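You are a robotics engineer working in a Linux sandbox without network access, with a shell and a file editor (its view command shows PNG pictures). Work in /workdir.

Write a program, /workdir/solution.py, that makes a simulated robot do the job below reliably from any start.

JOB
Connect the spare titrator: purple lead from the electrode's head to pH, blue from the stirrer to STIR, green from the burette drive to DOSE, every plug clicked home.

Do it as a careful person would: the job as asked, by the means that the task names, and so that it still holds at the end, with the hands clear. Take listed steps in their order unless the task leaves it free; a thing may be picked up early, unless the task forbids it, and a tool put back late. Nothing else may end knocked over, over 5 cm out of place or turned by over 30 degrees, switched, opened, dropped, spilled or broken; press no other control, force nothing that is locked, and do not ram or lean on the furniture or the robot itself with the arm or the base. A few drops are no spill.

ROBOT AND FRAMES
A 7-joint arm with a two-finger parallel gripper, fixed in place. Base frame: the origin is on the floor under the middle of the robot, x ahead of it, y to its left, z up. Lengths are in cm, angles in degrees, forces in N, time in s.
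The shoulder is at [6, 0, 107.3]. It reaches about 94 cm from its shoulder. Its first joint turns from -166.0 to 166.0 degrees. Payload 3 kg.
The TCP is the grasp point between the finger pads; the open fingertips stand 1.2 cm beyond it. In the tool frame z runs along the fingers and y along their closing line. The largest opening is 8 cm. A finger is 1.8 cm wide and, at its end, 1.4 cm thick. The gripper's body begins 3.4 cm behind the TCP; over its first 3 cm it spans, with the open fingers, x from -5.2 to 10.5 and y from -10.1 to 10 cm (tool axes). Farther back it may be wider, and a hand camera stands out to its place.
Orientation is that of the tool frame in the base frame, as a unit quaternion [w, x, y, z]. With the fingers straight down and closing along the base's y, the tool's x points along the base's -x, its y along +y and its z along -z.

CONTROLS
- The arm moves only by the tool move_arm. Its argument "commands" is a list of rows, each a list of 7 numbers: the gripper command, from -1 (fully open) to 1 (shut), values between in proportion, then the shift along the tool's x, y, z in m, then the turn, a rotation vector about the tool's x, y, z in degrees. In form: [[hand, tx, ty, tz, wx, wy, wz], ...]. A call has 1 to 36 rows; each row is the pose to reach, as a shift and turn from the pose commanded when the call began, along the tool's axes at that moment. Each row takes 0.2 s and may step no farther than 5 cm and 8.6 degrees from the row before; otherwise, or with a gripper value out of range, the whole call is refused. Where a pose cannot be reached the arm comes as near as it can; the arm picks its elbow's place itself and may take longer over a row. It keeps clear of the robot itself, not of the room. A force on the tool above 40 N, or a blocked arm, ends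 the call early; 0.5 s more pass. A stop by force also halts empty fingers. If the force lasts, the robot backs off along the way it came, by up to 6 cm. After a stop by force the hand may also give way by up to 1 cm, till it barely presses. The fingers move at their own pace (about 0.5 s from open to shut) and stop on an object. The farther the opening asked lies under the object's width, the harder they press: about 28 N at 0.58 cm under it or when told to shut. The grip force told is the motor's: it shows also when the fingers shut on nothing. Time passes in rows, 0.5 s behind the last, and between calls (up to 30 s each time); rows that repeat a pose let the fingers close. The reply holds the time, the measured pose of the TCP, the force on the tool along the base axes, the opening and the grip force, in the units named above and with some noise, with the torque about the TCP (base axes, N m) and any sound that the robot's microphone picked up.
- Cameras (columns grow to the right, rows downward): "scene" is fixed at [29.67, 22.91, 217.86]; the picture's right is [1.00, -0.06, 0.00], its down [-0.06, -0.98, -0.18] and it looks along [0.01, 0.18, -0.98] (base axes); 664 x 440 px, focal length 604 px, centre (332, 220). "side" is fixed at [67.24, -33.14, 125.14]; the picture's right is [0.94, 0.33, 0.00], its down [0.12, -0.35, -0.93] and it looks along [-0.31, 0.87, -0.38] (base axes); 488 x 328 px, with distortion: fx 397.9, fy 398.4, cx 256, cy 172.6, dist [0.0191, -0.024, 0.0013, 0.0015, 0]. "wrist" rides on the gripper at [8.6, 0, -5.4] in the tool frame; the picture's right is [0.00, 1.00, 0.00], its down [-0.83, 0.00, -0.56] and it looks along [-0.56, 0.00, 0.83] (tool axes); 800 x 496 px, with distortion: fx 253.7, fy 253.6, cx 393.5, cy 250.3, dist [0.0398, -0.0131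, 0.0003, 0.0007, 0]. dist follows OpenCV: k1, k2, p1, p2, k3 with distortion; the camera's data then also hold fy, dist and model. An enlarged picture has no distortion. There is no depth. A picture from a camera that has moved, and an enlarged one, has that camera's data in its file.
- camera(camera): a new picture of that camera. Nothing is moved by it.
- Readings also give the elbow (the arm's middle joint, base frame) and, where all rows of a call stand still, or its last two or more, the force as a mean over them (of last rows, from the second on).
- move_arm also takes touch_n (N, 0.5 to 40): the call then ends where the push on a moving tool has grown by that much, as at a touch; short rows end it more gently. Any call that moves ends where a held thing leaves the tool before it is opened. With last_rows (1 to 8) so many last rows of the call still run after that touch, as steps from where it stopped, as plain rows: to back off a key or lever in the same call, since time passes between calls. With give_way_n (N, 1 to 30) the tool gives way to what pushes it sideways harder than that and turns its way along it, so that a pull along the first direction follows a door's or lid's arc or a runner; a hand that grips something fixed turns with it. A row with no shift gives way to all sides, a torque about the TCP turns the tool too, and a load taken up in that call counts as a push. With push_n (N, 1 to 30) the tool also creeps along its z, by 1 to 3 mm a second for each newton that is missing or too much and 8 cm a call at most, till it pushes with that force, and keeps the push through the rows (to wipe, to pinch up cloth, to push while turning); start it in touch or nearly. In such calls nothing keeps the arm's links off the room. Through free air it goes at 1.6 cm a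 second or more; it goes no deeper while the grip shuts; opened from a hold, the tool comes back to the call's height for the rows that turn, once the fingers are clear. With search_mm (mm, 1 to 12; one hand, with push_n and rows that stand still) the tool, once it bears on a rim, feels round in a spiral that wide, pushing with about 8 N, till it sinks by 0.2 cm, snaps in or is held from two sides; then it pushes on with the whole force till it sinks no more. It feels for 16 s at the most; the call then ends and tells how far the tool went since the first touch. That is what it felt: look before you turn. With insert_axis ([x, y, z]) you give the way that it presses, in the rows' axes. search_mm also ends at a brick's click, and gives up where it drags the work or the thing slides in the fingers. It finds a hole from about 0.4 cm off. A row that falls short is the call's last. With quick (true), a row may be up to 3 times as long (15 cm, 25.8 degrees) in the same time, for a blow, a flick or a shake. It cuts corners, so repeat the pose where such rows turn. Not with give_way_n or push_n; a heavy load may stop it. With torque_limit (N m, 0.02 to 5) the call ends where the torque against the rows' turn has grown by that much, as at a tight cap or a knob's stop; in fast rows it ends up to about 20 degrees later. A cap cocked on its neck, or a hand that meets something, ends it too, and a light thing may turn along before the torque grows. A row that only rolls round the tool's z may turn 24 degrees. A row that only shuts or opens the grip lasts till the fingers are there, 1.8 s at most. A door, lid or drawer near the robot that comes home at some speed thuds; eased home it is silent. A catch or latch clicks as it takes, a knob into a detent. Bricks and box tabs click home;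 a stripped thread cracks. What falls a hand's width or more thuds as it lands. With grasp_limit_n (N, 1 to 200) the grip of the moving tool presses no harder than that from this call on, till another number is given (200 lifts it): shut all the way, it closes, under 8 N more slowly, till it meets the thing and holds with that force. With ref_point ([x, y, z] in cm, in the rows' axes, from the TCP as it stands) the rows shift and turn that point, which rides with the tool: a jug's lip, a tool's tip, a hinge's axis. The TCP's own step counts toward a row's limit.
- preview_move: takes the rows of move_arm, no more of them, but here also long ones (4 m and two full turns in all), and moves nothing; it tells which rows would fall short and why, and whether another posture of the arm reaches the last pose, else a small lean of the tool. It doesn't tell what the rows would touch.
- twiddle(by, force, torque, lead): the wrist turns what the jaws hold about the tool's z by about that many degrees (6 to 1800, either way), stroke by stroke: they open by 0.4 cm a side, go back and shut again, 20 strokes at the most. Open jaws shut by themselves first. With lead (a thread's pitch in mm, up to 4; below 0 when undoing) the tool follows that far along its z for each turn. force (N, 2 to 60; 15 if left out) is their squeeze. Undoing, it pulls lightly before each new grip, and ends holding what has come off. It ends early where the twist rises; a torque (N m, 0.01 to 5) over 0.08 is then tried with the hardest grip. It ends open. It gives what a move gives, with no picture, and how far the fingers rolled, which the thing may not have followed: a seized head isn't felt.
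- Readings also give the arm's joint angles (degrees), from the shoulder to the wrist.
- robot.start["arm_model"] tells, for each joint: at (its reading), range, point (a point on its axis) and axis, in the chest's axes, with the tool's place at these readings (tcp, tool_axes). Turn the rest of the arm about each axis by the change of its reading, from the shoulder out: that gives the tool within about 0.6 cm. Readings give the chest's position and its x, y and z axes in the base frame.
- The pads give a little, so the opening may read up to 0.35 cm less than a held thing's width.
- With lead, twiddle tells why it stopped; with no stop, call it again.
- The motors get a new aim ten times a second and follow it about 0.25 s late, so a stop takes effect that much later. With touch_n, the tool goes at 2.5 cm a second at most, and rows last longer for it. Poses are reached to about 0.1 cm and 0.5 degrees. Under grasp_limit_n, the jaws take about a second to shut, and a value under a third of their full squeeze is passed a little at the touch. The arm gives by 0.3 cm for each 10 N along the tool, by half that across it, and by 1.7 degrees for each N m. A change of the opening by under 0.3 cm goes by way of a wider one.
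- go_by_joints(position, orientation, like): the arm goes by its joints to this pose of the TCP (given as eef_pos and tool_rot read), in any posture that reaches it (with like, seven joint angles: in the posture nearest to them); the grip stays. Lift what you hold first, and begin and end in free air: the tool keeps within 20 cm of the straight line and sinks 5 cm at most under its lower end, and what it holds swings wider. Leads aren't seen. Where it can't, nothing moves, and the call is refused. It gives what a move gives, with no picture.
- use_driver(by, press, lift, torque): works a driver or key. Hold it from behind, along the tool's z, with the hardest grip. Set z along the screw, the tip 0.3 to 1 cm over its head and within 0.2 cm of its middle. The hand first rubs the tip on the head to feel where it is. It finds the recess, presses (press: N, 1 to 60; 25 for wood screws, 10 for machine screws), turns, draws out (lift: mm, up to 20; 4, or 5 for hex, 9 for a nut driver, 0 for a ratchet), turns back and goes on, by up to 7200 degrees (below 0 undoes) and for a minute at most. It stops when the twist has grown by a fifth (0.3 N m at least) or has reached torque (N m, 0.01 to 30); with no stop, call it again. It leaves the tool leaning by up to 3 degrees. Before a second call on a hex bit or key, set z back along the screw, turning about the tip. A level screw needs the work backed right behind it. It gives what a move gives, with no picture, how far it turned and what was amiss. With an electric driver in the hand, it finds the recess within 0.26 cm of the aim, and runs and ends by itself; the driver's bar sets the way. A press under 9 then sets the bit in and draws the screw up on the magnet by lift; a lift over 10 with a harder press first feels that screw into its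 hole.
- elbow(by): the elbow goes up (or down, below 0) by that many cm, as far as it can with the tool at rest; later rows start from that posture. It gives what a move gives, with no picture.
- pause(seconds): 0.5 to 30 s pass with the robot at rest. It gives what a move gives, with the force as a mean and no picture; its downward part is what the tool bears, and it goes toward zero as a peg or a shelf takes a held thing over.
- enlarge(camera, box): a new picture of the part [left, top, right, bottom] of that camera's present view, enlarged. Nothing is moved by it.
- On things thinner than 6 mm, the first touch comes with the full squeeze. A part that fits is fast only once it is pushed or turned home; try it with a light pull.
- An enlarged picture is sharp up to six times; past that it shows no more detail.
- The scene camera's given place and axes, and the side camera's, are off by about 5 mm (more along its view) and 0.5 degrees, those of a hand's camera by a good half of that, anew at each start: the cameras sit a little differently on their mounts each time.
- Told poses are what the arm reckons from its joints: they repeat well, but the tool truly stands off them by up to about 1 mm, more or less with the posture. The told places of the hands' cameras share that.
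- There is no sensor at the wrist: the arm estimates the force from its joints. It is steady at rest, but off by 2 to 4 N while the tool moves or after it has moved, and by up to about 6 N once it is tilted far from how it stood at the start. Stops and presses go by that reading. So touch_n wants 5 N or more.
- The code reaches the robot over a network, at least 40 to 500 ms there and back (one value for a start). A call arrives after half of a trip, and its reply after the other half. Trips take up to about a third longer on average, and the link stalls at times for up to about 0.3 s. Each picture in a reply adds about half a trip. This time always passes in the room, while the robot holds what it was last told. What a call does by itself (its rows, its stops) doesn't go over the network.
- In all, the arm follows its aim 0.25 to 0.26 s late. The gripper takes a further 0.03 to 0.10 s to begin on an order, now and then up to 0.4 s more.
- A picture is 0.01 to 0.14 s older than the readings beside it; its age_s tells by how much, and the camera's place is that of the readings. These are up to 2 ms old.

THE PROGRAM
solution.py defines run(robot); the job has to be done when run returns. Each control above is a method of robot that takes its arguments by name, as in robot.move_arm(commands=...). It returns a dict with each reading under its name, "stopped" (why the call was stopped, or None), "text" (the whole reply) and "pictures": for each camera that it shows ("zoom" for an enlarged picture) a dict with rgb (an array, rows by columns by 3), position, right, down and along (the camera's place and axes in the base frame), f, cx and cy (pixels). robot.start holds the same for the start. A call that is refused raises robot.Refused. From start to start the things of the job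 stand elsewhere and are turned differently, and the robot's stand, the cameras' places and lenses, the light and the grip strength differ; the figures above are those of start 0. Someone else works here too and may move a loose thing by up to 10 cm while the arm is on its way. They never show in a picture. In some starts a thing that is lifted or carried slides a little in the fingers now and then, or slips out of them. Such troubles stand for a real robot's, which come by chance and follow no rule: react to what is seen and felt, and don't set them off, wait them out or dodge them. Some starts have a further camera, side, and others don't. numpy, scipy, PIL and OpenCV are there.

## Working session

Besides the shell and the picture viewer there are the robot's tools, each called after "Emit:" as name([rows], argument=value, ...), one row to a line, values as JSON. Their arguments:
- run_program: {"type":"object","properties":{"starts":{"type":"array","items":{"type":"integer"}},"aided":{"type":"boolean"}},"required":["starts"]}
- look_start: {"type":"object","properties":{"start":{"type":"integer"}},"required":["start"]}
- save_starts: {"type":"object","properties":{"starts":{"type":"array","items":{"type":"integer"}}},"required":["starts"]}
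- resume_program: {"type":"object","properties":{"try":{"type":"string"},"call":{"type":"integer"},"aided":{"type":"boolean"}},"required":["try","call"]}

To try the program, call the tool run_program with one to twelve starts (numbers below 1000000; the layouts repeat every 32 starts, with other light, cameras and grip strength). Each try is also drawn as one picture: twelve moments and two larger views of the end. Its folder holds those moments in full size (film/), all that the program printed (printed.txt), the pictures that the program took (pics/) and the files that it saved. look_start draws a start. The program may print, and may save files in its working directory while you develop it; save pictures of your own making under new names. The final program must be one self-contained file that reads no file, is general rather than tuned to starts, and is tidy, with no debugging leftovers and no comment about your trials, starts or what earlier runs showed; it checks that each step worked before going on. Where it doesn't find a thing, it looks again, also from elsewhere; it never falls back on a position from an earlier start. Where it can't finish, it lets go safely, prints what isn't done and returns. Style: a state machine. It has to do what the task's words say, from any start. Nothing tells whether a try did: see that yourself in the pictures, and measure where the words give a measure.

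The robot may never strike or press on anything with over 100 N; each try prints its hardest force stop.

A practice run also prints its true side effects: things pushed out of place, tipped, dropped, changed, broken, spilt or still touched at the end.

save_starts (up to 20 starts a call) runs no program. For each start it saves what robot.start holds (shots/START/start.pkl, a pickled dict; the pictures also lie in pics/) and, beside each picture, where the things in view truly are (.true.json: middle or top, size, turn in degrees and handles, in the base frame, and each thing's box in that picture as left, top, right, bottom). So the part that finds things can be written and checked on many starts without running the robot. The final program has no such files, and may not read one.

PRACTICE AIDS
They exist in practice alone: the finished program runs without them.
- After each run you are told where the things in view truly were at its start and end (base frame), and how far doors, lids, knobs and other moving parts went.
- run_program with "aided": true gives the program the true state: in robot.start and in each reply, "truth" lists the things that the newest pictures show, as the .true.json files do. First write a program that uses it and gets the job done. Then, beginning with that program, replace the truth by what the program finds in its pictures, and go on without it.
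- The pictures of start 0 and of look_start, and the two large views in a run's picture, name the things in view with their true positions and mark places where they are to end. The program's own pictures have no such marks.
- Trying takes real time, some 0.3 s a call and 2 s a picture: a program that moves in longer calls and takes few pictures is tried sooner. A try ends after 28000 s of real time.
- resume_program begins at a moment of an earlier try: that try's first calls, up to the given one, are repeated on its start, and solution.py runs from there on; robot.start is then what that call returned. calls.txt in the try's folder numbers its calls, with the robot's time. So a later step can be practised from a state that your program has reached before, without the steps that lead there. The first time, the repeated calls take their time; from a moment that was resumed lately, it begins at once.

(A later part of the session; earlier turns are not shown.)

View /workdir/view/a.png

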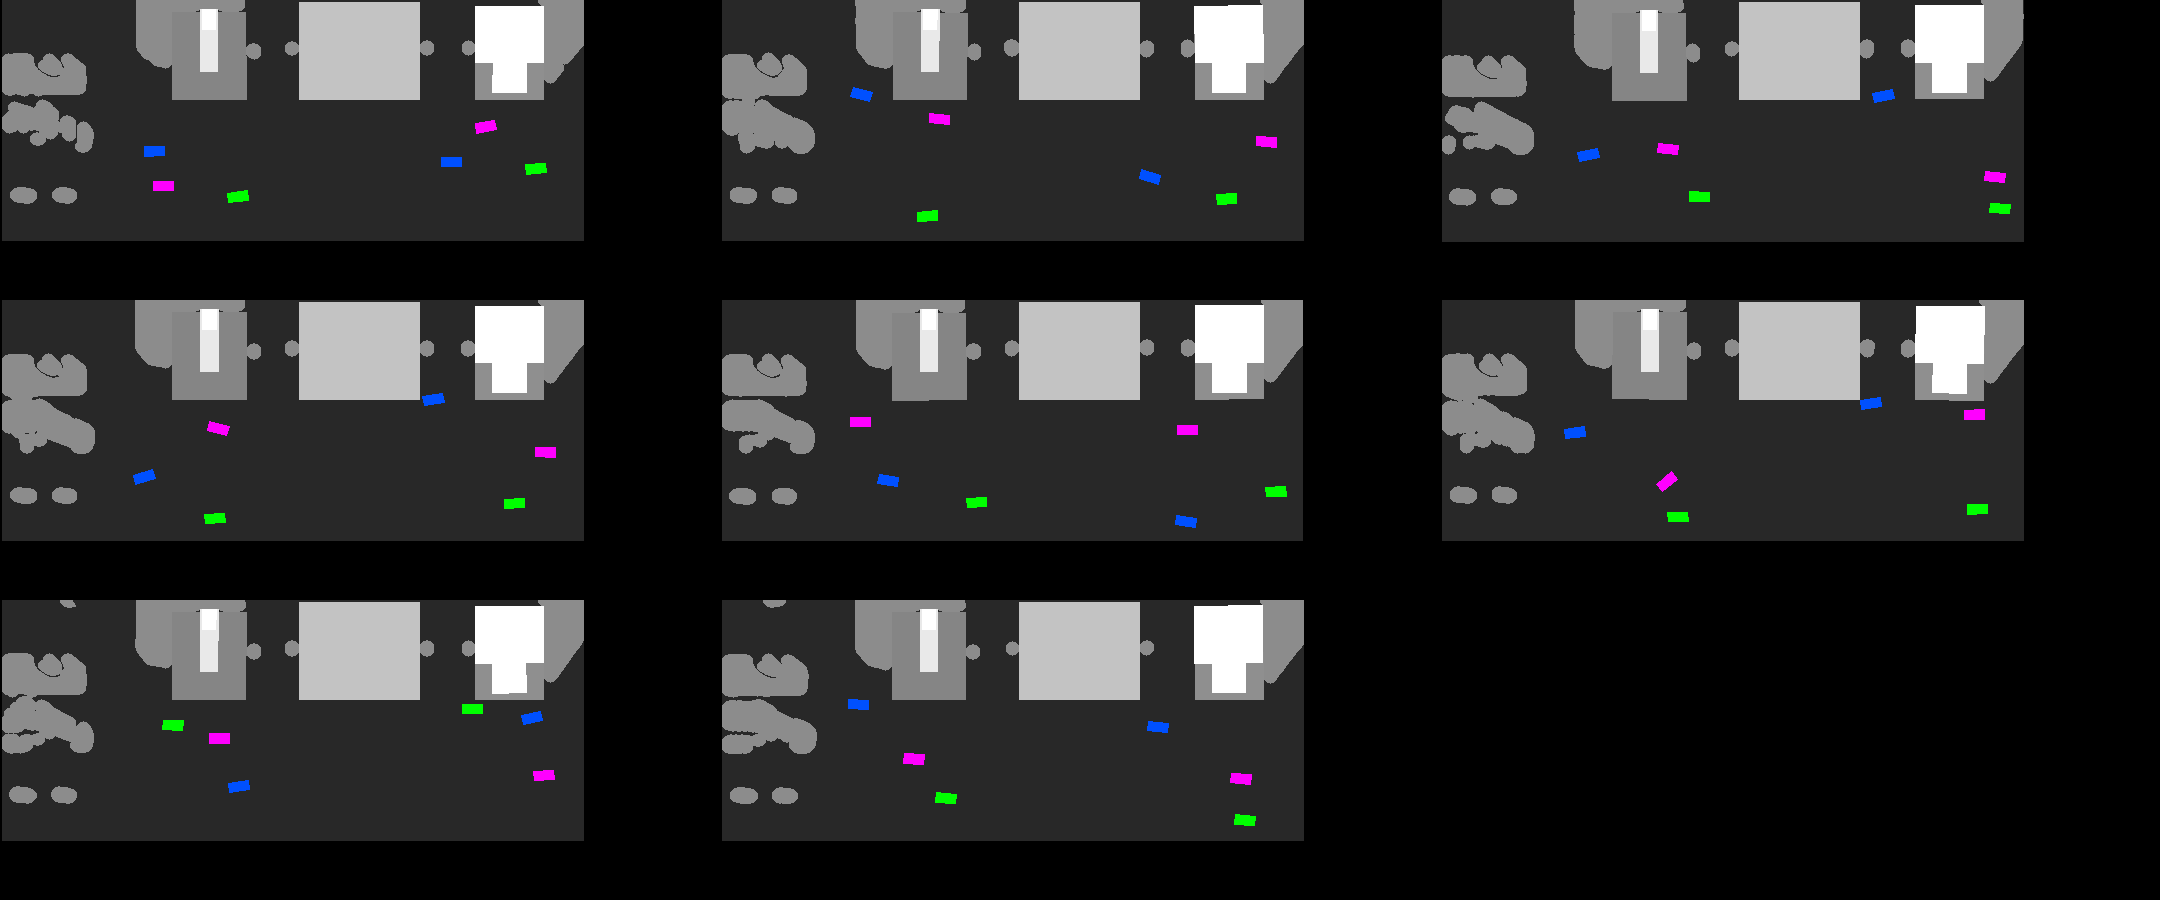

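```bash
cd /workdir && ls && wc -l src/*.py dev/*.py && cat dev/mk.sh dev/trace.py
```

```text
dev
old
pics
runs
shots
solution.py
src
start0
view
    75 src/10_base.py
   163 src/20_view.py
    48 src/30_pads.py
   100 src/40_sockets.py
   193 src/50_plugs.py
   162 src/60_bench.py
   140 src/65_hand.py
    80 src/70_arm.py
   327 src/80_job.py
    22 dev/dl.py
     7 dev/ed.py
    14 dev/exp1.py
    24 dev/exp2.py
    18 dev/exp3.py
    47 dev/exp_common.py
    24 dev/explore1.py
    23 dev/explore2.py
    23 dev/explore3.py
    27 dev/explore4.py
    12 dev/explore5.py
    14 dev/grid.py
    17 dev/layouts.py
    44 dev/lib0.py
    10 dev/mont.py
    14 dev/padview.py
    12 dev/sheet.py
     8 dev/show.py
    17 dev/survey1.py
    18 dev/t_bare.py
    15 dev/t_dims.py
    11 dev/t_el0.py
    22 dev/t_el1.py
    15 dev/t_miss.py
    13 dev/t_off.py
    14 dev/t_off2.py
     9 dev/t_off3.py
    13 dev/t_pads.py
    34 dev/t_pads2.py
    12 dev/t_pads3.py
    22 dev/t_plan.py
    15 dev/t_plugs.py
     8 dev/t_ring.py
    66 dev/trace.py
    27 dev/tri0.py
    10 dev/truths.py
  1989 total
#!/bin/bash
# usage: mk.sh ['extra python']
cd /workdir; cat src/[1-8]*.py dev/trace.py > solution.py; echo "$1" >> solution.py; python3 -m py_compile solution.py && date


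# ======== development harness
import pickle,sys,types,time as _time
_m=types.ModuleType(__name__); _m.__dict__.update(globals()); sys.modules[__name__]=_m
LOG=[]; CALLS=[0]; STATE=['']; JOB=[None]
View.__getstate__=lambda s:{k:v for k,v in s.__dict__.items() if k not in('rgb','dark','hsv','masks','tints')}
Arm.__getstate__=lambda s:{k:v for k,v in s.__dict__.items() if k not in('robot',)}
Chart.__getstate__=lambda s:{'frame':s.frame}
Chart.__setstate__=lambda s,d:s.__init__(d['frame'])
def B(p):
    b=JOB[0].bench; q=b.frame.local(p.p); return 'u%.2f v%.2f z%.2f h%.0f'%(q[1],-q[0],q[2],b.heading(p))
class Spy:
    def __init__(s,r): s.r=r; s.start=r.start; s.Refused=r.Refused
    def __getattr__(s,n):
        def f(**k):
            CALLS[0]+=1
            r=getattr(s.r,n)(**k)
            if 'eef_pos' in r and JOB[0].bench:
                w,x,y,z=r['tool_rot']; t=Pose(r['eef_pos'],Rotation.from_quat([x,y,z,w]).as_matrix())
                print('   #%d t%.0f'%(CALLS[0],r['clock']),n[:4],len(k.get('commands',[])),B(t),'F',(np.array(r['ft_force'])@JOB[0].bench.frame.R).round(0).astype(int).tolist(),'w',r['grip_width'],np.round(r['joint angles']).astype(int).tolist(),r.get('heard',''),(r['stopped'] or '')[:110],r.get('the tool went since the first touch',''),file=FULL)
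                if r['stopped'] and 'push_n' not in k: NOTES.append('#%d %s'%(CALLS[0],r['stopped'][8:70]))
                if r.get('heard'): NOTES.append(str(r['heard']))
            return r
        return f
NOTES=[]
def _keep(f):
    def g(s,*a):
        v=f(s,*a); LOG.append((f'{STATE[0]}#{CALLS[0]}',v.raw,v.told.p,v.told.R,v.focal,v.centre,v.dist,v.tool.p,v.tool.R,v.opening)); return v
    return g
Arm.look=_keep(Arm.look); Arm.zoom=_keep(Arm.zoom)
def _tell(name,fmt):
    f=globals()[name]
    def g(*a):
        r=f(*a)
        try: t=fmt(r,*a)
        except Exception as e: t=repr(e)
        if t: print('    ',name,t,file=FULL)
        return r
    globals()[name]=g
def _rel(a,b):
    d=a.inverse()*b; return '%s %s'%(d.p.round(2).tolist(),rotation_vector(d.R).round(1).tolist())
_tell('fit_lying_plug',lambda r,v,c,g:'' if v[0].dist.any() else f'{B(r[0])} dip {np.degrees(-r[0].R[2,0]):.1f} seen {r[1]:.2f}')
_tell('fit_held_plug',lambda r,v,c,g:_rel(g,r) if r else 'NONE')
_tell('refit_socket',lambda r,v,s:_rel(s.pose,r) if r is not s.pose else 'KEPT')
_tell('fit_seated_plug',lambda r,v,c,s:c+' '+(_rel(s,r) if r else 'NONE'))
_tell('plan_rake',lambda r,b,p,*a:f'plug {B(p)} -> '+(f'op {r[0]} {B(r[1])} => {B(r[2])}' if r else 'NONE'))
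def run(robot):
    global FULL
    FULL=open('trace.txt','w'); spy=Spy(robot); line=[]
    if RESUME:
        f,n=RESUME; job,name=pickle.load(open(f'/workdir/runs/{f}/states.pkl','rb'))[n]; job=pickle.loads(job); job.arm.robot=spy; job.arm.note(robot.start); state=getattr(job,name); CALLS[0]=int(n)
    else: job=Job(spy); state=job.search
    JOB[0]=job; states={}; t0=_time.process_time()
    try:
        while state and len(line)<MAXSTEPS and not STOP(job,state.__name__):
            n=STATE[0]=state.__name__
            if n in('choose','locate','carry','inspect','grasp','rake','check','aim') and CALLS[0] not in states: states[CALLS[0]]=(pickle.dumps(job),n)
            print(f'{n} @{CALLS[0]}',job.socket.name if job.socket else '',B(job.plug) if n in('grasp','rake') else '',file=FULL); FULL.flush()
            c=CALLS[0]; state=state()
            line.append((n[:3] if n!='choose' else '\n'+job.socket.name[-9:] if state==job.locate else '')+(f'@{c}' if n in('rake','put_down','regrip') or (n=='choose' and state==job.locate) else '')+(str(NOTES) if NOTES else '')); NOTES.clear()
    finally:
        print(' '.join(line)); print('cpu %.0f'%(_time.process_time()-t0),'plugged',[int(s.plugged) for s in job.bench.sockets] if job.bench else None)
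        states[CALLS[0]]=(pickle.dumps(job),state.__name__ if state else 'finish')
        FULL.close(); pickle.dump((LOG,),open('log.pkl','wb')); pickle.dump(states,open('states.pkl','wb'))
RESUME=None; MAXSTEPS=120; STOP=lambda job,n:False
```

```bash
cd /workdir && cat src/70_arm.py src/80_job.py
```

```text
# ---------------------------------------------------------------- the arm

class Arm:
    """Moves the hand through poses and takes pictures with it."""

    def __init__(self, robot):
        self.robot, self.optics, self.asked_opening = robot, Optics(), 8.0
        self.sounds = ""
        self.note(robot.start)
        self.wide = View(robot.start["pictures"]["wrist"], self.tool, self.opening, self.optics)

    def note(self, reply):
        w, x, y, z = reply["tool_rot"]
        self.tool = Pose(reply["eef_pos"], Rotation.from_quat([x, y, z, w]).as_matrix())
        self.opening = reply["grip_width"]
        self.stopped = bool(reply.get("stopped"))
        self.sounds += str(reply.get("heard", ""))

    def heard(self, sound):
        """Whether a sound was heard since it was last asked for."""
        heard, self.sounds = sound in self.sounds, self.sounds.replace(sound, "")
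        return heard

    def rows(self, poses):
        """The poses as rows of a call that begins where the hand is."""
        steps = [self.tool.inverse() * pose for pose in poses]
        grip = float(np.clip(1 - self.asked_opening / 4, -1, 1))
        return [[grip, *(step.p / 100).tolist(), *rotation_vector(step.R).tolist()] for step in steps]

    def move(self, *stations, step=4.6, turn=8.2, **options):
        """Goes through the stations in straight lines; returns whether nothing stopped it."""
        path = []
        for last, station in zip((self.tool, *stations), stations):
            steps = max(np.linalg.norm(station.p - last.p) / step,
                        np.linalg.norm(rotation_vector(last.R.T @ station.R)) / turn)
            path += between(last, station, int(np.ceil(steps - 1e-3)))
        while path:
            count = 1
            while count < min(36, len(path)) and np.linalg.norm(rotation_vector(self.tool.R.T @ path[count].R)) < 165:
                count += 1
            self.note(self.robot.move_arm(commands=self.rows(path[:count]), **options))
            if self.stopped or np.linalg.norm(self.tool.p - path[count - 1].p) > 0.9:
                return False
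            path = path[count:]
        return True

    def set_opening(self, opening):
        self.asked_opening = opening
        self.note(self.robot.move_arm(commands=self.rows([self.tool] * 2)))

    def press(self, goal, force, step):
        """Creeps toward a pose until the push has grown by force, and takes the load off; tells if it got there."""
        arrived = self.move(goal, step=step, touch_n=force)
        if arrived and np.linalg.norm(self.tool.p - goal.p) > 0.2:
            self.move(self.tool.shifted(self.tool.p - goal.p))
        return arrived

    def feel_in(self, direction, force, width):
        """Presses along a direction while feeling round (width in mm) for a hole."""
        self.note(self.robot.move_arm(commands=self.rows([self.tool] * 3), push_n=force, search_mm=width,
                                      insert_axis=(direction @ self.tool.R).tolist()))

    def look(self):
        picture = self.robot.camera(camera="wrist")["pictures"]["wrist"]
        self.wide = View(picture, self.tool, self.opening, self.optics)
        return self.wide

    def zoom(self, points, margin):
        """An enlarged picture of the part of the present view that holds the points, with a margin in cm."""
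        wide = self.wide
        points = wide.tool(self.tool.local(np.atleast_2d(points)))
        pixels = wide.project(points)
        half = np.ptp(pixels, axis=0) / 2 + margin * wide.scale(points[0])
        half = wide.size * np.clip(np.max(half / wide.size), 1 / 12, 0.45)
        middle = np.clip((pixels.min(axis=0) + pixels.max(axis=0)) / 2, half + 1, wide.size - half - 1)
        box = np.round(np.concatenate([middle - half, middle + half])).astype(int).tolist()
        picture = self.robot.enlarge(camera="wrist", box=box)["pictures"]["zoom"]
        return View(picture, self.tool, self.opening, self.optics)


# ---------------------------------------------------------------- the job

LOOKOUT_HEIGHT, CARRY_HEIGHT = 27.0, 8.0
AIM = Pose([-3.0, 0, 2.5])    # where a held plug waits, seen from its socket, so that both are in view
TRIES_PER_SOCKET = 12
HOME_GAP = 0.16               # the widest gap seen between a plug and its socket that counts as none


class Job:
    """The state machine. Each state is a method that returns the next one."""

    def __init__(self, robot):
        self.arm = Arm(robot)
        self.titrator = self.bench = None
        self.socket = self.plug = self.view = None    # the socket in hand, its lying plug and where that was seen
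        self.others = []                              # the other loose plugs
        self.held = None                              # the held plug's pose in the tool frame
        self.taken_at = None
        self.mouth = None                             # the socket's pose as last seen from close by
        self.raked, self.misses = [], 0
        self.unchecked, self.inspected = [], False    # sockets to be looked at; whether nothing changed since all were

    def run(self):
        state = self.search
        while state:
            try:
                state = state()
            except self.arm.robot.Refused as refusal:
                print("A move was refused:", refusal)
                state = None if state == self.finish else self.finish

    # -- helpers

    def travel(self, goal, floor):
        points = hand_points(self.arm.asked_opening)
        if self.held:
            points = np.vstack([points, self.held([[1.5, 0, 0], [0, 0, -0.8]])])
        return self.arm.move(*plan_route(self.bench, self.arm.tool, goal, points, floor))

    def go_to_lookout(self, side, out=10.0):
        self.travel(hand_at(self.bench.frame, out, side, LOOKOUT_HEIGHT, 0), LOOKOUT_HEIGHT - 3)

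    def holds_plug(self):
        return abs(self.arm.opening - SHAPES[self.socket.colour].width + 0.03) < 0.17

    def let_go(self):
        self.arm.set_opening(SHAPES[self.socket.colour].width + 1.5)
        self.held = None

    def open_sockets(self):
        return [socket for socket in self.bench.sockets if not socket.plugged and socket.tries < TRIES_PER_SOCKET]

    def pairings(self, plugs, colour):
        """The (plug, socket) pairs that may come next. A lead's left end serves its left socket,
        and an upright socket comes last, as the other end would hang in the air."""
        sockets = sorted((s for s in self.open_sockets() if s.colour == colour), key=lambda s: self.bench.side(s.pose))
        if len(sockets) == 1:
            return [(plug, sockets[0]) for plug in plugs]
        if len(plugs) == 2:
            pairs = zip(sorted(plugs, key=self.bench.side), sockets)
        else:
            pairs = [(plug, sockets[int(self.bench.heading(plug) > 0)]) for plug in plugs]
        return sorted(((plug, socket) for plug, socket in pairs if not socket.upright),
                      key=lambda pair: self.bench.sockets.index(pair[1]))

    def room(self, margin=0.3):
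        return self.bench.chart.grown(self.bench.heights(self.others), margin)

    def seat(self, socket):
        """The pose of the plug in a socket, in the socket's frame, as seen from where the hand is; or None."""
        view = self.arm.zoom(socket.pose(PLUG_ENDS), 1.0)
        mouth = refit_socket(view, socket)
        plug = fit_seated_plug(view, socket.colour, mouth)
        return plug and mouth.inverse() * plug

    # -- states

    def search(self):
        """Looks round from high up for the titrator's row of sockets."""
        arm, height = self.arm, self.arm.tool.p[2]
        for bearing, reach, lean in ((20, 42, 5), (0, 48, 15), (45, 48, 15), (-30, 46, 10), (75, 46, 10),
                                     (20, 55, 0), (20, 35, 25), (-60, 46, 10)):
            arm.move(Pose([0, 0, height], level_axes(bearing)) * Pose([reach, 0, 0], hand_axes(lean)))
            view = arm.look()
            learn_optics(view)
            self.titrator = find_titrator(view)
            if self.titrator:
                return self.survey
        return self.finish

    def survey(self):
        """Measures the devices, the electrode's head and the bench from several sides."""
        arm, frame = self.arm, self.titrator.shifted(-SOCKET_HEIGHT * UP)
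        for shift in (0, -5, 4):
            views = []
            for side, heading in ((-14, -10), (14, 10)):
                arm.move(hand_at(frame, 10, side + shift, LOOKOUT_HEIGHT, 0, heading))
                views.append(arm.look())
            faces = {"titrator": self.titrator, "stirrer": find_device(views, self.titrator, "blue"),
                     "drive": find_device(views, self.titrator, "green")}
            head = faces["stirrer"] and find_head(views[-1], faces["stirrer"])
            if not (head and faces["drive"]):
                continue
            heads = [arm.zoom(head([1, 0, 0]), 2.5)]
            arm.move(hand_at(frame, 7, frame.local(head.p)[1] + 9 + shift / 2, LOOKOUT_HEIGHT - 3, 0, -35))
            views.append(arm.look())
            heads.append(arm.zoom(head([1, 0, 0]), 2.5))
            arm.move(hand_at(frame, 14, 12, 22, 12), hand_at(frame, 12, shift / 2, 13, 22))
            close = [arm.look()] + [arm.zoom(face([[0, y, 0] for y in FACES[name].values()]), 3.0)
                                    for name, face in faces.items()]
            faces, seen = fit_faces(views + close, faces)
            head = fit_head(heads, head)
            if head and min(seen.values()) >= 2:
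                self.bench = Bench(faces, head, views)
                return self.choose
            arm.move(hand_at(frame, 12, 0, LOOKOUT_HEIGHT, 0))
        return self.finish

    def choose(self):
        """Takes up the first lead that still has an open socket."""
        if self.arm.heard("pop"):
            self.unchecked = [socket for socket in self.bench.sockets if socket.plugged]
        if self.unchecked:
            return self.check
        if not self.open_sockets():
            return self.inspect
        self.socket, self.raked = self.open_sockets()[0], []
        return self.locate

    def locate(self):
        """Looks for the lead's loose plugs, from as many places as it takes, and picks one."""
        bench, colour = self.bench, self.socket.colour
        if self.socket.tries >= TRIES_PER_SOCKET:
            return self.choose
        self.socket.tries += 1
        here = np.clip(bench.side(self.arm.tool), -14, 14)
        for side in [here] + sorted((-26, -9, 9, 28), key=lambda side: abs(side - here)):
            self.go_to_lookout(side)
            self.view = self.arm.look()
            bench.note_clutter(self.view)
            plugs = {name: bench.find_plugs(self.view, name) for name in HUES}
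            pairs = self.pairings(plugs[colour], colour)
            for state, (plug, socket) in itertools.product((self.grasp, self.rake), pairs):
                self.plug, self.socket = plug, socket
                self.others = [other for found in plugs.values() for other in found if other is not plug]
                if plan_grasp(bench, self.room(), plug, socket) if state == self.grasp else self.stroke():
                    return state
        self.socket.tries += TRIES_PER_SOCKET // 2
        return self.locate

    def stroke(self):
        cable = self.bench.find_cable(self.view, self.socket.colour, self.plug)
        return plan_rake(self.bench, self.plug, self.socket, cable, self.others, self.raked)

    def rake(self):
        """Draws a lead away from the devices with the fingertips, to make room for the hand."""
        stroke = self.stroke()
        if stroke:
            arm = self.arm
            arm.asked_opening, start, end = stroke
            self.raked.append(start)
            if self.travel(start.shifted(2 * UP), 20):
                arm.move(start, step=0.5, touch_n=10)
                if arm.tool.p[2] < start.p[2] + 0.6:
                    arm.move(start, end, step=1.5, turn=6)
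                arm.move(arm.tool * Pose([-0.3, 0, -0.5]), arm.tool.shifted(5 * UP))
        return self.locate

    def grasp(self):
        """Measures the plug from close by, where it lies now, and takes it."""
        arm, bench, colour = self.arm, self.bench, self.socket.colour
        plug, views, room = self.plug, [], self.room(0.15)
        pose, arm.asked_opening = plan_grasp(bench, room, plug, self.socket)
        for stop in (Pose(plug([-1, 0, 19]), level_axes(plug.heading) @ hand_axes(5)), None):
            if not (self.travel(stop, 22) if stop else self.travel(pose.shifted(2.5 * UP), 0)):
                return self.locate
            views.append(arm.zoom(plug(PLUG_ENDS), 1.5))
            plug, seen = fit_lying_plug(views, colour, plug)
            if seen < 0.5:
                return self.locate
            grasp = plan_grasp(bench, room, plug, self.socket)
            if not grasp:
                return self.rake
            pose, arm.asked_opening = grasp
        arm.move(pose.shifted(1.3 * UP))
        arm.move(pose, step=0.5, touch_n=12)
        if arm.tool.p[2] > pose.p[2] + 0.25:
            arm.move(pose.shifted(5 * UP))
            return self.rake
        arm.set_opening(0.0)
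        if not self.holds_plug():
            self.let_go()
            arm.move(pose.shifted(5 * UP))
            return self.rake if arm.opening > 0.8 else self.locate
        held = arm.tool.inverse() * plug
        self.held = Pose(held.p * [1, 0, 1], rotation([0, np.degrees(np.arctan2(-held.R[2, 0], held.R[0, 0])), 0]))
        self.taken_at, self.misses = arm.tool, 0
        return self.carry

    def carry(self):
        """Brings the plug before its socket."""
        arrived = self.travel(self.socket.pose * AIM * self.held.inverse(), CARRY_HEIGHT)
        if not self.holds_plug():
            self.let_go()
            return self.locate
        return self.aim if arrived else self.put_down

    def aim(self):
        """Sees how the plug now sits in the fingers, and sets its pin before the hole."""
        arm, socket = self.arm, self.socket
        plug = arm.tool * self.held
        view = arm.zoom(np.vstack([plug([[-BODY_LENGTH, 0, 1.0]]), socket.pose([[0, 0, -0.9]])]), 0.6)
        plug = fit_held_plug(view, socket.colour, plug)
        if plug is None:
            return self.put_down
        self.held, self.mouth = arm.tool.inverse() * plug, refit_socket(view, socket)
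        for tilt in (0, 2, 4):
            home = self.mouth * Pose([0, 0, 0], level_axes(0, -tilt)) * self.held.inverse()
            if socket.lean < 29 or self.mouth.local(home(HAND_FRONT))[:, 0].max() < -0.1:
                break
        else:
            return self.put_down
        self.home = home
        arm.heard("snap")
        before = home.shifted(-(SHAPES[socket.colour].pin + 0.35) * self.mouth.R[:, 0])
        arm.move(before.shifted(-0.5 * self.mouth.R[:, 0]), before, step=1.5)
        if not self.holds_plug():
            self.let_go()
            return self.locate
        return self.insert

    def insert(self):
        """Slides the pin in, feeling for the hole if it meets the rim, and pushes the plug until it clicks."""
        arm, axis = self.arm, self.mouth.R[:, 0]
        gap = lambda: np.dot(self.home.p - arm.tool.p, axis)
        pin = SHAPES[self.socket.colour].pin
        if gap() > 0.7:
            arm.move(arm.tool.shifted((gap() - 0.55) * axis), step=0.25, touch_n=9)
        if gap() > pin - 0.2:
            arm.feel_in(axis, 20, 4 + 2 * self.misses)
        if gap() < pin - 0.2 and "snap" not in arm.sounds:
            arm.press(arm.tool.shifted((gap() + 0.8) * axis), 22 + 4 * self.misses, 0.12)
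        if arm.heard("snap") or gap() < 0.45:
            return self.release
        self.misses += 1
        arm.move(arm.tool.shifted((gap() - pin - 1.0) * axis), step=0.3)
        return self.carry if self.misses < 3 else self.put_down

    def release(self):
        """Lets go of the plug and draws the fingers off it."""
        self.let_go()
        self.arm.move(self.arm.tool.shifted(self.socket.pose.R @ [-0.5, 0, 5.5]))
        self.socket.plugged, self.inspected = True, False
        self.unchecked = [self.socket]
        return self.choose

    def check(self):
        """Looks across a socket, from further places if need be, to see that its plug is in and leaves no gap."""
        bench = self.bench
        socket = self.socket = self.unchecked.pop(0)
        side, seen = bench.side(socket.pose), []
        away = 1.0 if side > 12 else -1.0
        for shift in (9 * away, -7 * away, 0):
            if shift != 9 * away or abs(bench.side(self.arm.tool) - side) > 14 or self.arm.tool.p[2] < bench.frame.p[2] + 26 or socket.upright:
                self.go_to_lookout(side + shift, 10.0 if socket.upright else 4.0)
            plug = self.seat(socket)
            if plug and plug.p[0] > -HOME_GAP:
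                return self.choose
            seen += [plug] if plug else []
            if len(seen) == 2:
                break
        socket.plugged = False
        if not seen:
            return self.choose
        self.plug = socket.pose * Pose([np.mean([plug.p[0] for plug in seen]), 0, 0])
        return self.regrip

    def regrip(self):
        """Takes hold of a plug that sticks in its socket without being home."""
        arm, socket = self.arm, self.socket
        socket.tries += 3
        pose = grasp_of(self.plug, socket.colour, socket.lean + 2).shifted(socket.pose.R @ [-0.1, 0, -0.3])
        arm.asked_opening = SHAPES[socket.colour].width + 1.5
        if socket.tries < TRIES_PER_SOCKET and self.travel(pose.shifted(socket.pose.R @ [-0.5, 0, 5.5]), 22):
            arm.move(pose, step=0.6, touch_n=10)
            arm.set_opening(0.0)
            if not self.holds_plug():
                return self.release
            self.held = arm.tool.inverse() * self.plug
            self.mouth, self.home, self.misses = socket.pose, socket.pose * self.held.inverse(), 0
            return self.insert
        return self.choose

    def put_down(self):
        """Lays the plug back where it was taken, to take it anew."""
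        arm = self.arm
        if self.travel(self.taken_at.shifted(1.5 * UP), CARRY_HEIGHT):
            arm.move(self.taken_at, step=0.5, touch_n=6)
        self.let_go()
        arm.move(arm.tool.shifted(5 * UP))
        return self.locate

    def inspect(self):
        """Has every plug looked at once more, since the last one was handled."""
        if self.inspected:
            return self.finish
        self.inspected = True
        plugged = [socket for socket in self.bench.sockets if socket.plugged]
        self.unchecked = sorted(plugged, key=lambda socket: self.bench.side(socket.pose))
        return self.choose

    def finish(self):
        """Ends with an empty hand, clear of everything, and tells what isn't done."""
        if self.bench is None:
            print("Not done: the devices and their sockets weren't found, so no lead is connected.")
            return None
        if self.held:
            self.let_go()
        self.go_to_lookout(-8)
        for socket in self.bench.sockets:
            if not socket.plugged:
                print(f"Not done: the {socket.colour} lead isn't home in {socket.name}.")
        return None


def run(robot):
    Job(robot).run()
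```

```bash
cd /workdir && cat src/10_base.py src/20_view.py src/30_pads.py src/40_sockets.py
```

```text
"""Connects the titrator's three leads, working from the hand camera alone.

Lengths are in cm, angles in degrees, forces in N.
"""
import itertools
from functools import cached_property

import cv2
import numpy as np
from scipy.optimize import least_squares
from scipy.spatial.transform import Rotation

UP = np.array([0.0, 0.0, 1.0])
HUES = {"purple": (265, 335), "blue": (195, 240), "green": (95, 160)}


# ---------------------------------------------------------------- geometry

def unit(vector):
    return np.asarray(vector, float) / np.linalg.norm(vector)


def wrap(angle):
    return (angle + 180.0) % 360.0 - 180.0


def rotation(vector):
    return Rotation.from_rotvec(vector, degrees=True).as_matrix()


def rotation_vector(matrix):
    return Rotation.from_matrix(matrix).as_rotvec(degrees=True)


def level_axes(heading, dip=0.0, roll=0.0):
    """Axes with x along a heading (dipping by dip), y to its left and z on top."""
    return Rotation.from_euler("ZYX", [heading, dip, roll], degrees=True).as_matrix()


def hand_axes(lean):
    """The tool's axes in those of a held plug: camera behind, hand leaning back by lean."""
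    return rotation([0, 180 - lean, 0])


class Pose:
    """A place and three axes (the columns of R)."""

    def __init__(self, p, R=None):
        self.p = np.array(p, float)
        self.R = np.eye(3) if R is None else np.array(R, float)

    def __call__(self, points):
        return np.asarray(points, float) @ self.R.T + self.p

    def __mul__(self, other):
        return Pose(self(other.p), self.R @ other.R)

    def inverse(self):
        return Pose(-self.p @ self.R, self.R.T)

    def local(self, points):
        return (np.asarray(points, float) - self.p) @ self.R

    def shifted(self, vector):
        return Pose(self.p + vector, self.R)

    def nudged(self, step):
        """Shifted by step[:3] and turned by step[3:], both in its own axes."""
        return self * Pose(step[:3], rotation(step[3:]))

    @property
    def heading(self):
        return float(np.degrees(np.arctan2(self.R[1, 0], self.R[0, 0])))


# ---------------------------------------------------------------- pictures

class Optics:
    """What is learnt about the hand camera: its true seat on the mount and its colour cast."""

    def __init__(self):
        self.seat = np.zeros(6)
        self.gain = np.ones(3, np.float32)


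class View:
    """A picture of the hand camera, with the pose and opening of the hand that took it."""

    def __init__(self, picture, tool, opening, optics):
        self.raw, self.tool, self.opening, self.optics = picture["rgb"], tool, opening, optics
        axes = np.column_stack([picture["right"], picture["down"], picture["along"]])
        self.told = Pose(picture["position"], axes)
        self.focal = np.array([picture["f"], picture.get("fy", picture["f"])], float)
        self.centre = np.array([picture["cx"], picture["cy"]], float) - 0.5
        self.dist = np.array(picture.get("dist", np.zeros(5)), float)
        self.size = np.array(self.raw.shape[1::-1])

    @property
    def camera(self):
        return self.told.nudged(self.optics.seat)

    def project(self, points):
        """Pixels of base frame points; those behind the camera land far outside."""
        q = self.camera.local(points)
        x, y = (np.clip(q[..., i] / np.maximum(q[..., 2], 1e-3), -2.2, 2.2) for i in (0, 1))
        k1, k2, p1, p2, k3 = self.dist
        r2 = x * x + y * y
        s = np.minimum(r2, 4.0)
        radial = 1 + s * (k1 + s * (k2 + s * k3))
        bent = np.stack([x * radial + 2 * p1 * x * y + p2 * (r2 + 2 * x * x),
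                         y * radial + 2 * p2 * x * y + p1 * (r2 + 2 * y * y)], axis=-1)
        return np.where(q[..., 2:] > 0.1, bent * self.focal + self.centre, -1e4)

    def rays(self, pixels):
        flat = ((np.asarray(pixels, float) - self.centre) / self.focal).reshape(-1, 1, 2)
        flat = cv2.undistortPoints(flat, np.eye(3), self.dist).reshape(-1, 2)
        rays = np.column_stack([flat, np.ones(len(flat))]) @ self.camera.R.T
        return rays / np.linalg.norm(rays, axis=1, keepdims=True)

    def on_plane(self, pixels, point, normal=UP):
        rays, eye = self.rays(pixels), self.camera.p
        return eye + rays * (np.dot(point - eye, normal) / (rays @ normal))[:, None]

    def shows(self, pixels, border=2):
        return np.all((pixels >= border) & (pixels <= self.size - 1 - border), axis=-1)

    def scale(self, point):
        """Pixels to the cm at a point."""
        return self.focal[0] / max(self.camera.local(point)[2], 1.0)

    @cached_property
    def rgb(self):
        return cv2.GaussianBlur(self.raw.astype(np.float32), (0, 0), 0.7) * self.optics.gain

    @cached_property
    def dark(self):
        return -self.rgb.mean(axis=2)

    @cached_property
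    def hsv(self):
        return cv2.cvtColor(self.rgb / 255, cv2.COLOR_RGB2HSV)

    @cached_property
    def masks(self):
        """For each lead, 1 where a pixel has its colour."""
        hue, saturation, value = cv2.split(self.hsv)
        vivid = (saturation > 0.3) & (saturation * value > 0.05)
        return {colour: (vivid & (hue > low) & (hue < high)).astype(np.float32) for colour, (low, high) in HUES.items()}

    @cached_property
    def tints(self):
        """For each lead, how strongly a pixel leans toward its colour."""
        r, g, b = cv2.split(self.rgb)
        return {"purple": np.minimum(r, b) - g, "green": g - np.maximum(r, b), "blue": np.minimum(b - r, b + g - 2 * r)}


def sample(image, pixels):
    """The image's values at an array of pixels."""
    grid = np.asarray(pixels, np.float32)
    rows = grid.reshape(len(grid), -1, 2)
    values = cv2.remap(image, rows, None, cv2.INTER_LINEAR, borderMode=cv2.BORDER_REPLICATE)
    return values.reshape(grid.shape[:-1] + image.shape[2:])


class Outline:
    """Points on the edges of a model, each with its edge's direction and a point on the inner side."""

    def __init__(self, points, tangents, inner):
        self.points, self.tangents = np.array(points, float), np.array(tangents, float)
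        self.inner = np.broadcast_to(inner, self.points.shape).astype(float)

    @classmethod
    def of_segments(cls, segments, count):
        """From (start, end, inner point) triples."""
        share = ((np.arange(count) + 0.5) / count)[None, :, None]
        start, end, inner = np.array(segments, float).transpose(1, 0, 2)[:, :, None]
        points = start + share * (end - start)
        spread = lambda a: np.broadcast_to(a, points.shape).reshape(-1, 3)
        return cls(spread(points), spread(end - start), spread(inner))

    @classmethod
    def of_circle(cls, radius, count, x=0.0):
        """A circle round the model's x axis."""
        angle = np.linspace(0, 2 * np.pi, count, endpoint=False)
        rim = np.column_stack([0 * angle, np.cos(angle), np.sin(angle)])
        return cls(radius * rim + [x, 0, 0], np.cross([1, 0, 0], rim), [x, 0, 0])

    def __add__(self, other):
        return Outline(*(np.vstack([getattr(self, name), getattr(other, name)])
                         for name in ("points", "tangents", "inner")))

    def only(self, keep):
        return Outline(self.points[keep], self.tangents[keep], self.inner[keep])

    def inside_out(self):
        return Outline(self.points, self.tangents, 1.1 * self.points - 0.1 * self.inner)

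    def drawn(self, view, pose):
        """The points' pixels and the outward normals there."""
        pixels = view.project(pose(self.points))
        along = view.project(pose(self.points + 0.01 * self.tangents)) - pixels
        normals = along[:, ::-1] * [1, -1] / (np.linalg.norm(along, axis=1, keepdims=True) + 1e-9)
        outward = np.sum(normals * (pixels - view.project(pose(self.inner))), axis=1)
        return pixels, normals * np.where(outward < 0, -1, 1)[:, None]


class Match:
    """The steps down in a score image that lie within reach (pixels) of a model's outline."""

    def __init__(self, view, score, outline, pose, reach, least):
        pixels, normals = outline.drawn(view, pose)
        steps = np.arange(-reach - 1.5, reach + 1.51, 0.5)
        profile = sample(score, pixels[:, None] + steps[None, :, None] * normals[:, None])
        drop, steps = profile[:, :-4] - profile[:, 4:], steps[2:-2]
        best = 1 + np.argmax((drop * (1 - 0.4 * (steps / (reach + 1)) ** 2))[:, 1:-1], axis=1)
        before, peak, after = (drop[np.arange(len(best)), best + i] for i in (-1, 0, 1))
        offset = steps[best] + np.clip(0.25 * (after - before) / (2 * peak - before - after + 1e-6), -0.5, 0.5)
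        keep = (peak > least) & (peak >= np.maximum(before, after)) & view.shows(pixels)
        self.view, self.tried = view, len(pixels)
        self.points, self.normals = outline.points[keep], normals[keep]
        self.found = (pixels + offset[:, None] * normals)[keep]

    def misses(self, pose):
        return np.sum((self.view.project(pose(self.points)) - self.found) * self.normals, axis=1)

    def agreement(self, pose, within):
        """The share of the outline that lies on an edge of the picture."""
        return np.sum(np.abs(self.misses(pose)) < within) / max(self.tried, 1)


def solve(misses, start, prior):
    """Least squares that let stray edges go but keep to the prior (a function of the unknowns)."""
    def residuals(x):
        m = misses(x)
        return np.concatenate([np.sign(m) * np.sqrt(np.log1p(m * m)), prior(x)])
    return least_squares(residuals, start, x_scale="jac", max_nfev=25).x


# ---------------------------------------------------------------- the hand camera's seat

SEAT_SPREAD = np.array([0.3, 0.3, 0.3, 0.2, 0.2, 0.3])
# Edges of a finger pad that the hand camera sees against something lighter,
# as tool x, distance from the pad's face, tool z.
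PAD_EDGES = np.array([[[0.86, 0.2, 0.93], [0.86, 0.8, 0.93]],
                      [[-0.86, 0.15, -0.6], [-0.86, 0.7, -0.6]],
                      [[0.86, 0.925, -0.45], [0.86, 0.925, 0.75]],
                      [[-0.75, 0.8, -0.6], [0.75, 0.8, -0.6]],
                      [[-0.86, -0.025, -0.5], [-0.86, -0.025, -0.1]]])


def pad_outline(opening):
    segments = [np.vstack([edge, [0, 0.45, 0.3]]) + [0, opening / 2, 0] for edge in PAD_EDGES]
    return Outline.of_segments([s * [1, side, 1] for side in (-1, 1) for s in segments], 8)


def match_pads(view, reach):
    return Match(view, view.dark, pad_outline(view.opening), view.tool, reach, 12)


def learn_optics(view):
    """Finds the camera's shift from the open pads and its colour cast from the white fingers."""
    optics = view.optics
    optics.seat = np.zeros(6)
    outline = pad_outline(view.opening)
    _, normals = outline.drawn(view, view.tool)
    shade = cv2.GaussianBlur(np.log(view.raw.mean(axis=2, dtype=np.float32) + 10), (0, 0), 1.2)
    shifts = np.array(list(itertools.product(np.arange(-1.2, 1.21, 0.08), repeat=3)))
    pixels = view.project(view.tool(outline.points)[None] - (shifts @ view.told.R.T)[:, None])
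    contrast = sample(shade, pixels + 2.5 * normals) - sample(shade, pixels - 2.5 * normals)
    optics.seat[:3] = shifts[np.argmax(np.clip(contrast, -0.5, 0.5).sum(axis=1))]

    fingers = [[0.0, side * (view.opening / 2 + y), z] for side in (-1, 1)
               for y, z in ((1.2, -0.85), (1.45, -1.3), (1.7, -1.7))]
    white = np.median(sample(cv2.blur(view.raw, (5, 5)), view.project(view.tool(fingers))), axis=0)
    optics.gain = (white.mean() / white).astype(np.float32)

    for reach in (3, 1.5):
        match = match_pads(view, reach)

        def misses(seat):
            optics.seat = seat
            return match.misses(view.tool) / 0.4
        optics.seat = solve(misses, optics.seat, lambda seat: seat / SEAT_SPREAD)
    return match.agreement(view.tool, 1.0) > 0.5


# ---------------------------------------------------------------- sockets
# A socket's pose has its origin in the mouth and x pointing into the hole.

RING_RADIUS = 1.415
SOCKET_PITCH = 5.0
SOCKET_HEIGHT = 5.0
RING = Outline.of_circle(RING_RADIUS, 48)
# For each device: the colours of the sockets on its face, and how far left of its middle they lie.
FACES = {"titrator": {"purple": SOCKET_PITCH, "blue": 0.0, "green": -SOCKET_PITCH},
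         "stirrer": {"blue": 0.0},
         "drive": {"green": 0.0}}


def discs(view, colour):
    """The middles (pixels) and areas of the elliptic patches of a colour."""
    mask = cv2.morphologyEx(view.masks[colour].astype(np.uint8), cv2.MORPH_OPEN, np.ones((2, 2), np.uint8))
    found = []
    for contour in cv2.findContours(mask, cv2.RETR_EXTERNAL, cv2.CHAIN_APPROX_NONE)[0]:
        area = cv2.contourArea(contour)
        if area < 30 or len(contour) < 12:
            continue
        middle, (a, b), _ = cv2.fitEllipse(contour)
        if min(a, b) > 0.25 * max(a, b) and abs(area / (np.pi * a * b / 4) - 1) < 0.08:
            found.append((np.array(middle) - 0.5, area + len(contour) / 2))
    return found


def ring_misfit(view, socket, area):
    """How far a patch's area is from that of a socket's ring (as a logarithm)."""
    drawn = cv2.contourArea(view.project(socket(RING.points)).astype(np.float32))
    return abs(np.log(area / max(drawn, 1e-3)))


def find_titrator(view):
    """The pose of the titrator's middle socket, from its row of three rings."""
    eye, best, least = view.camera.p, None, 1.0
    for row in itertools.product(*(discs(view, colour) for colour in FACES["titrator"])):
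        rays = view.rays([middle for middle, _ in row])
        if np.any(rays[:, 2] > -0.05):
            continue
        left, middle, right = rays / -rays[:, 2:]
        depth = 2 * SOCKET_PITCH / max(np.linalg.norm(left - right), 1e-6)
        across = left - right
        pose = Pose(eye + depth * middle, level_axes(np.degrees(np.arctan2(-across[0], across[1]))))
        if pose.local(eye)[0] > -5 or np.linalg.norm(pose.p[:2]) > 110:
            continue
        misfit = depth * np.linalg.norm((left + right) / 2 - middle) + max(
            ring_misfit(view, pose * Pose([0, y, 0]), area)
            for y, (_, area) in zip(FACES["titrator"].values(), row))
        if misfit < least:
            best, least = pose, misfit
    return best


def find_device(views, titrator, colour):
    """The pose of the single socket of a device that stands beside the titrator."""
    best, least = None, 0.6
    for view in views:
        for middle, area in discs(view, colour):
            pose = Pose(view.on_plane([middle], titrator.p)[0], titrator.R)
            depth, side, _ = titrator.local(pose.p)
            misfit = ring_misfit(view, pose, area) + 0.03 * abs(depth)
            if abs(depth) < 7 and 13 < abs(side) < 36 and misfit < least:
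                best, least = pose, misfit
    return best


def fit_faces(views, faces):
    """Fits the devices' poses and the camera's seat to the rings and pads in several views.

    Returns the poses, and for each device the number of views in which its rings were well seen.
    """
    optics, names = views[0].optics, list(faces)
    rings = [(name, colour, Pose([0, y, 0])) for name in names for colour, y in FACES[name].items()]
    pads = [match_pads(view, 2) for view in views if view.dist.any()]
    x = np.concatenate([optics.seat] + [[*faces[name].p, faces[name].heading] for name in names])
    start = x.copy()

    def poses(x):
        return {name: Pose(v[:3], level_axes(v[3])) for name, v in zip(names, x[6:].reshape(-1, 4))}

    def misses(x):
        optics.seat, now = x[:6], poses(x)
        return np.concatenate([m.misses(now[name] * ring) / (blur * m.view.scale(now[name].p))
                               for name, ring, m in matches] + [m.misses(m.view.tool) / 0.4 for m in pads])

    for reach, blur in ((1.0, 0.3), (0.5, 0.1), (0.25, 0.04), (0.15, 0.03)):
        optics.seat, now, matches = x[:6], poses(x), []
        for view, (name, colour, ring) in itertools.product(views, rings):
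            pixels = max(2.0, reach * view.scale(now[name].p))
            match = Match(view, view.tints[colour], RING, now[name] * ring, pixels, 3)
            if len(match.points) > 0.5 * match.tried:
                matches.append((name, ring, match))
        x = solve(misses, x, lambda x: np.concatenate([x[:6] / SEAT_SPREAD, (x - start)[6:] / 5]))
    optics.seat, now = x[:6], poses(x)
    seen = {name: {id(m.view) for n, ring, m in matches if n == name
                   and m.agreement(now[name] * ring, 0.12 * m.view.scale(now[name].p)) > 0.6} for name in names}
    return now, {name: len(ids) for name, ids in seen.items()}
```

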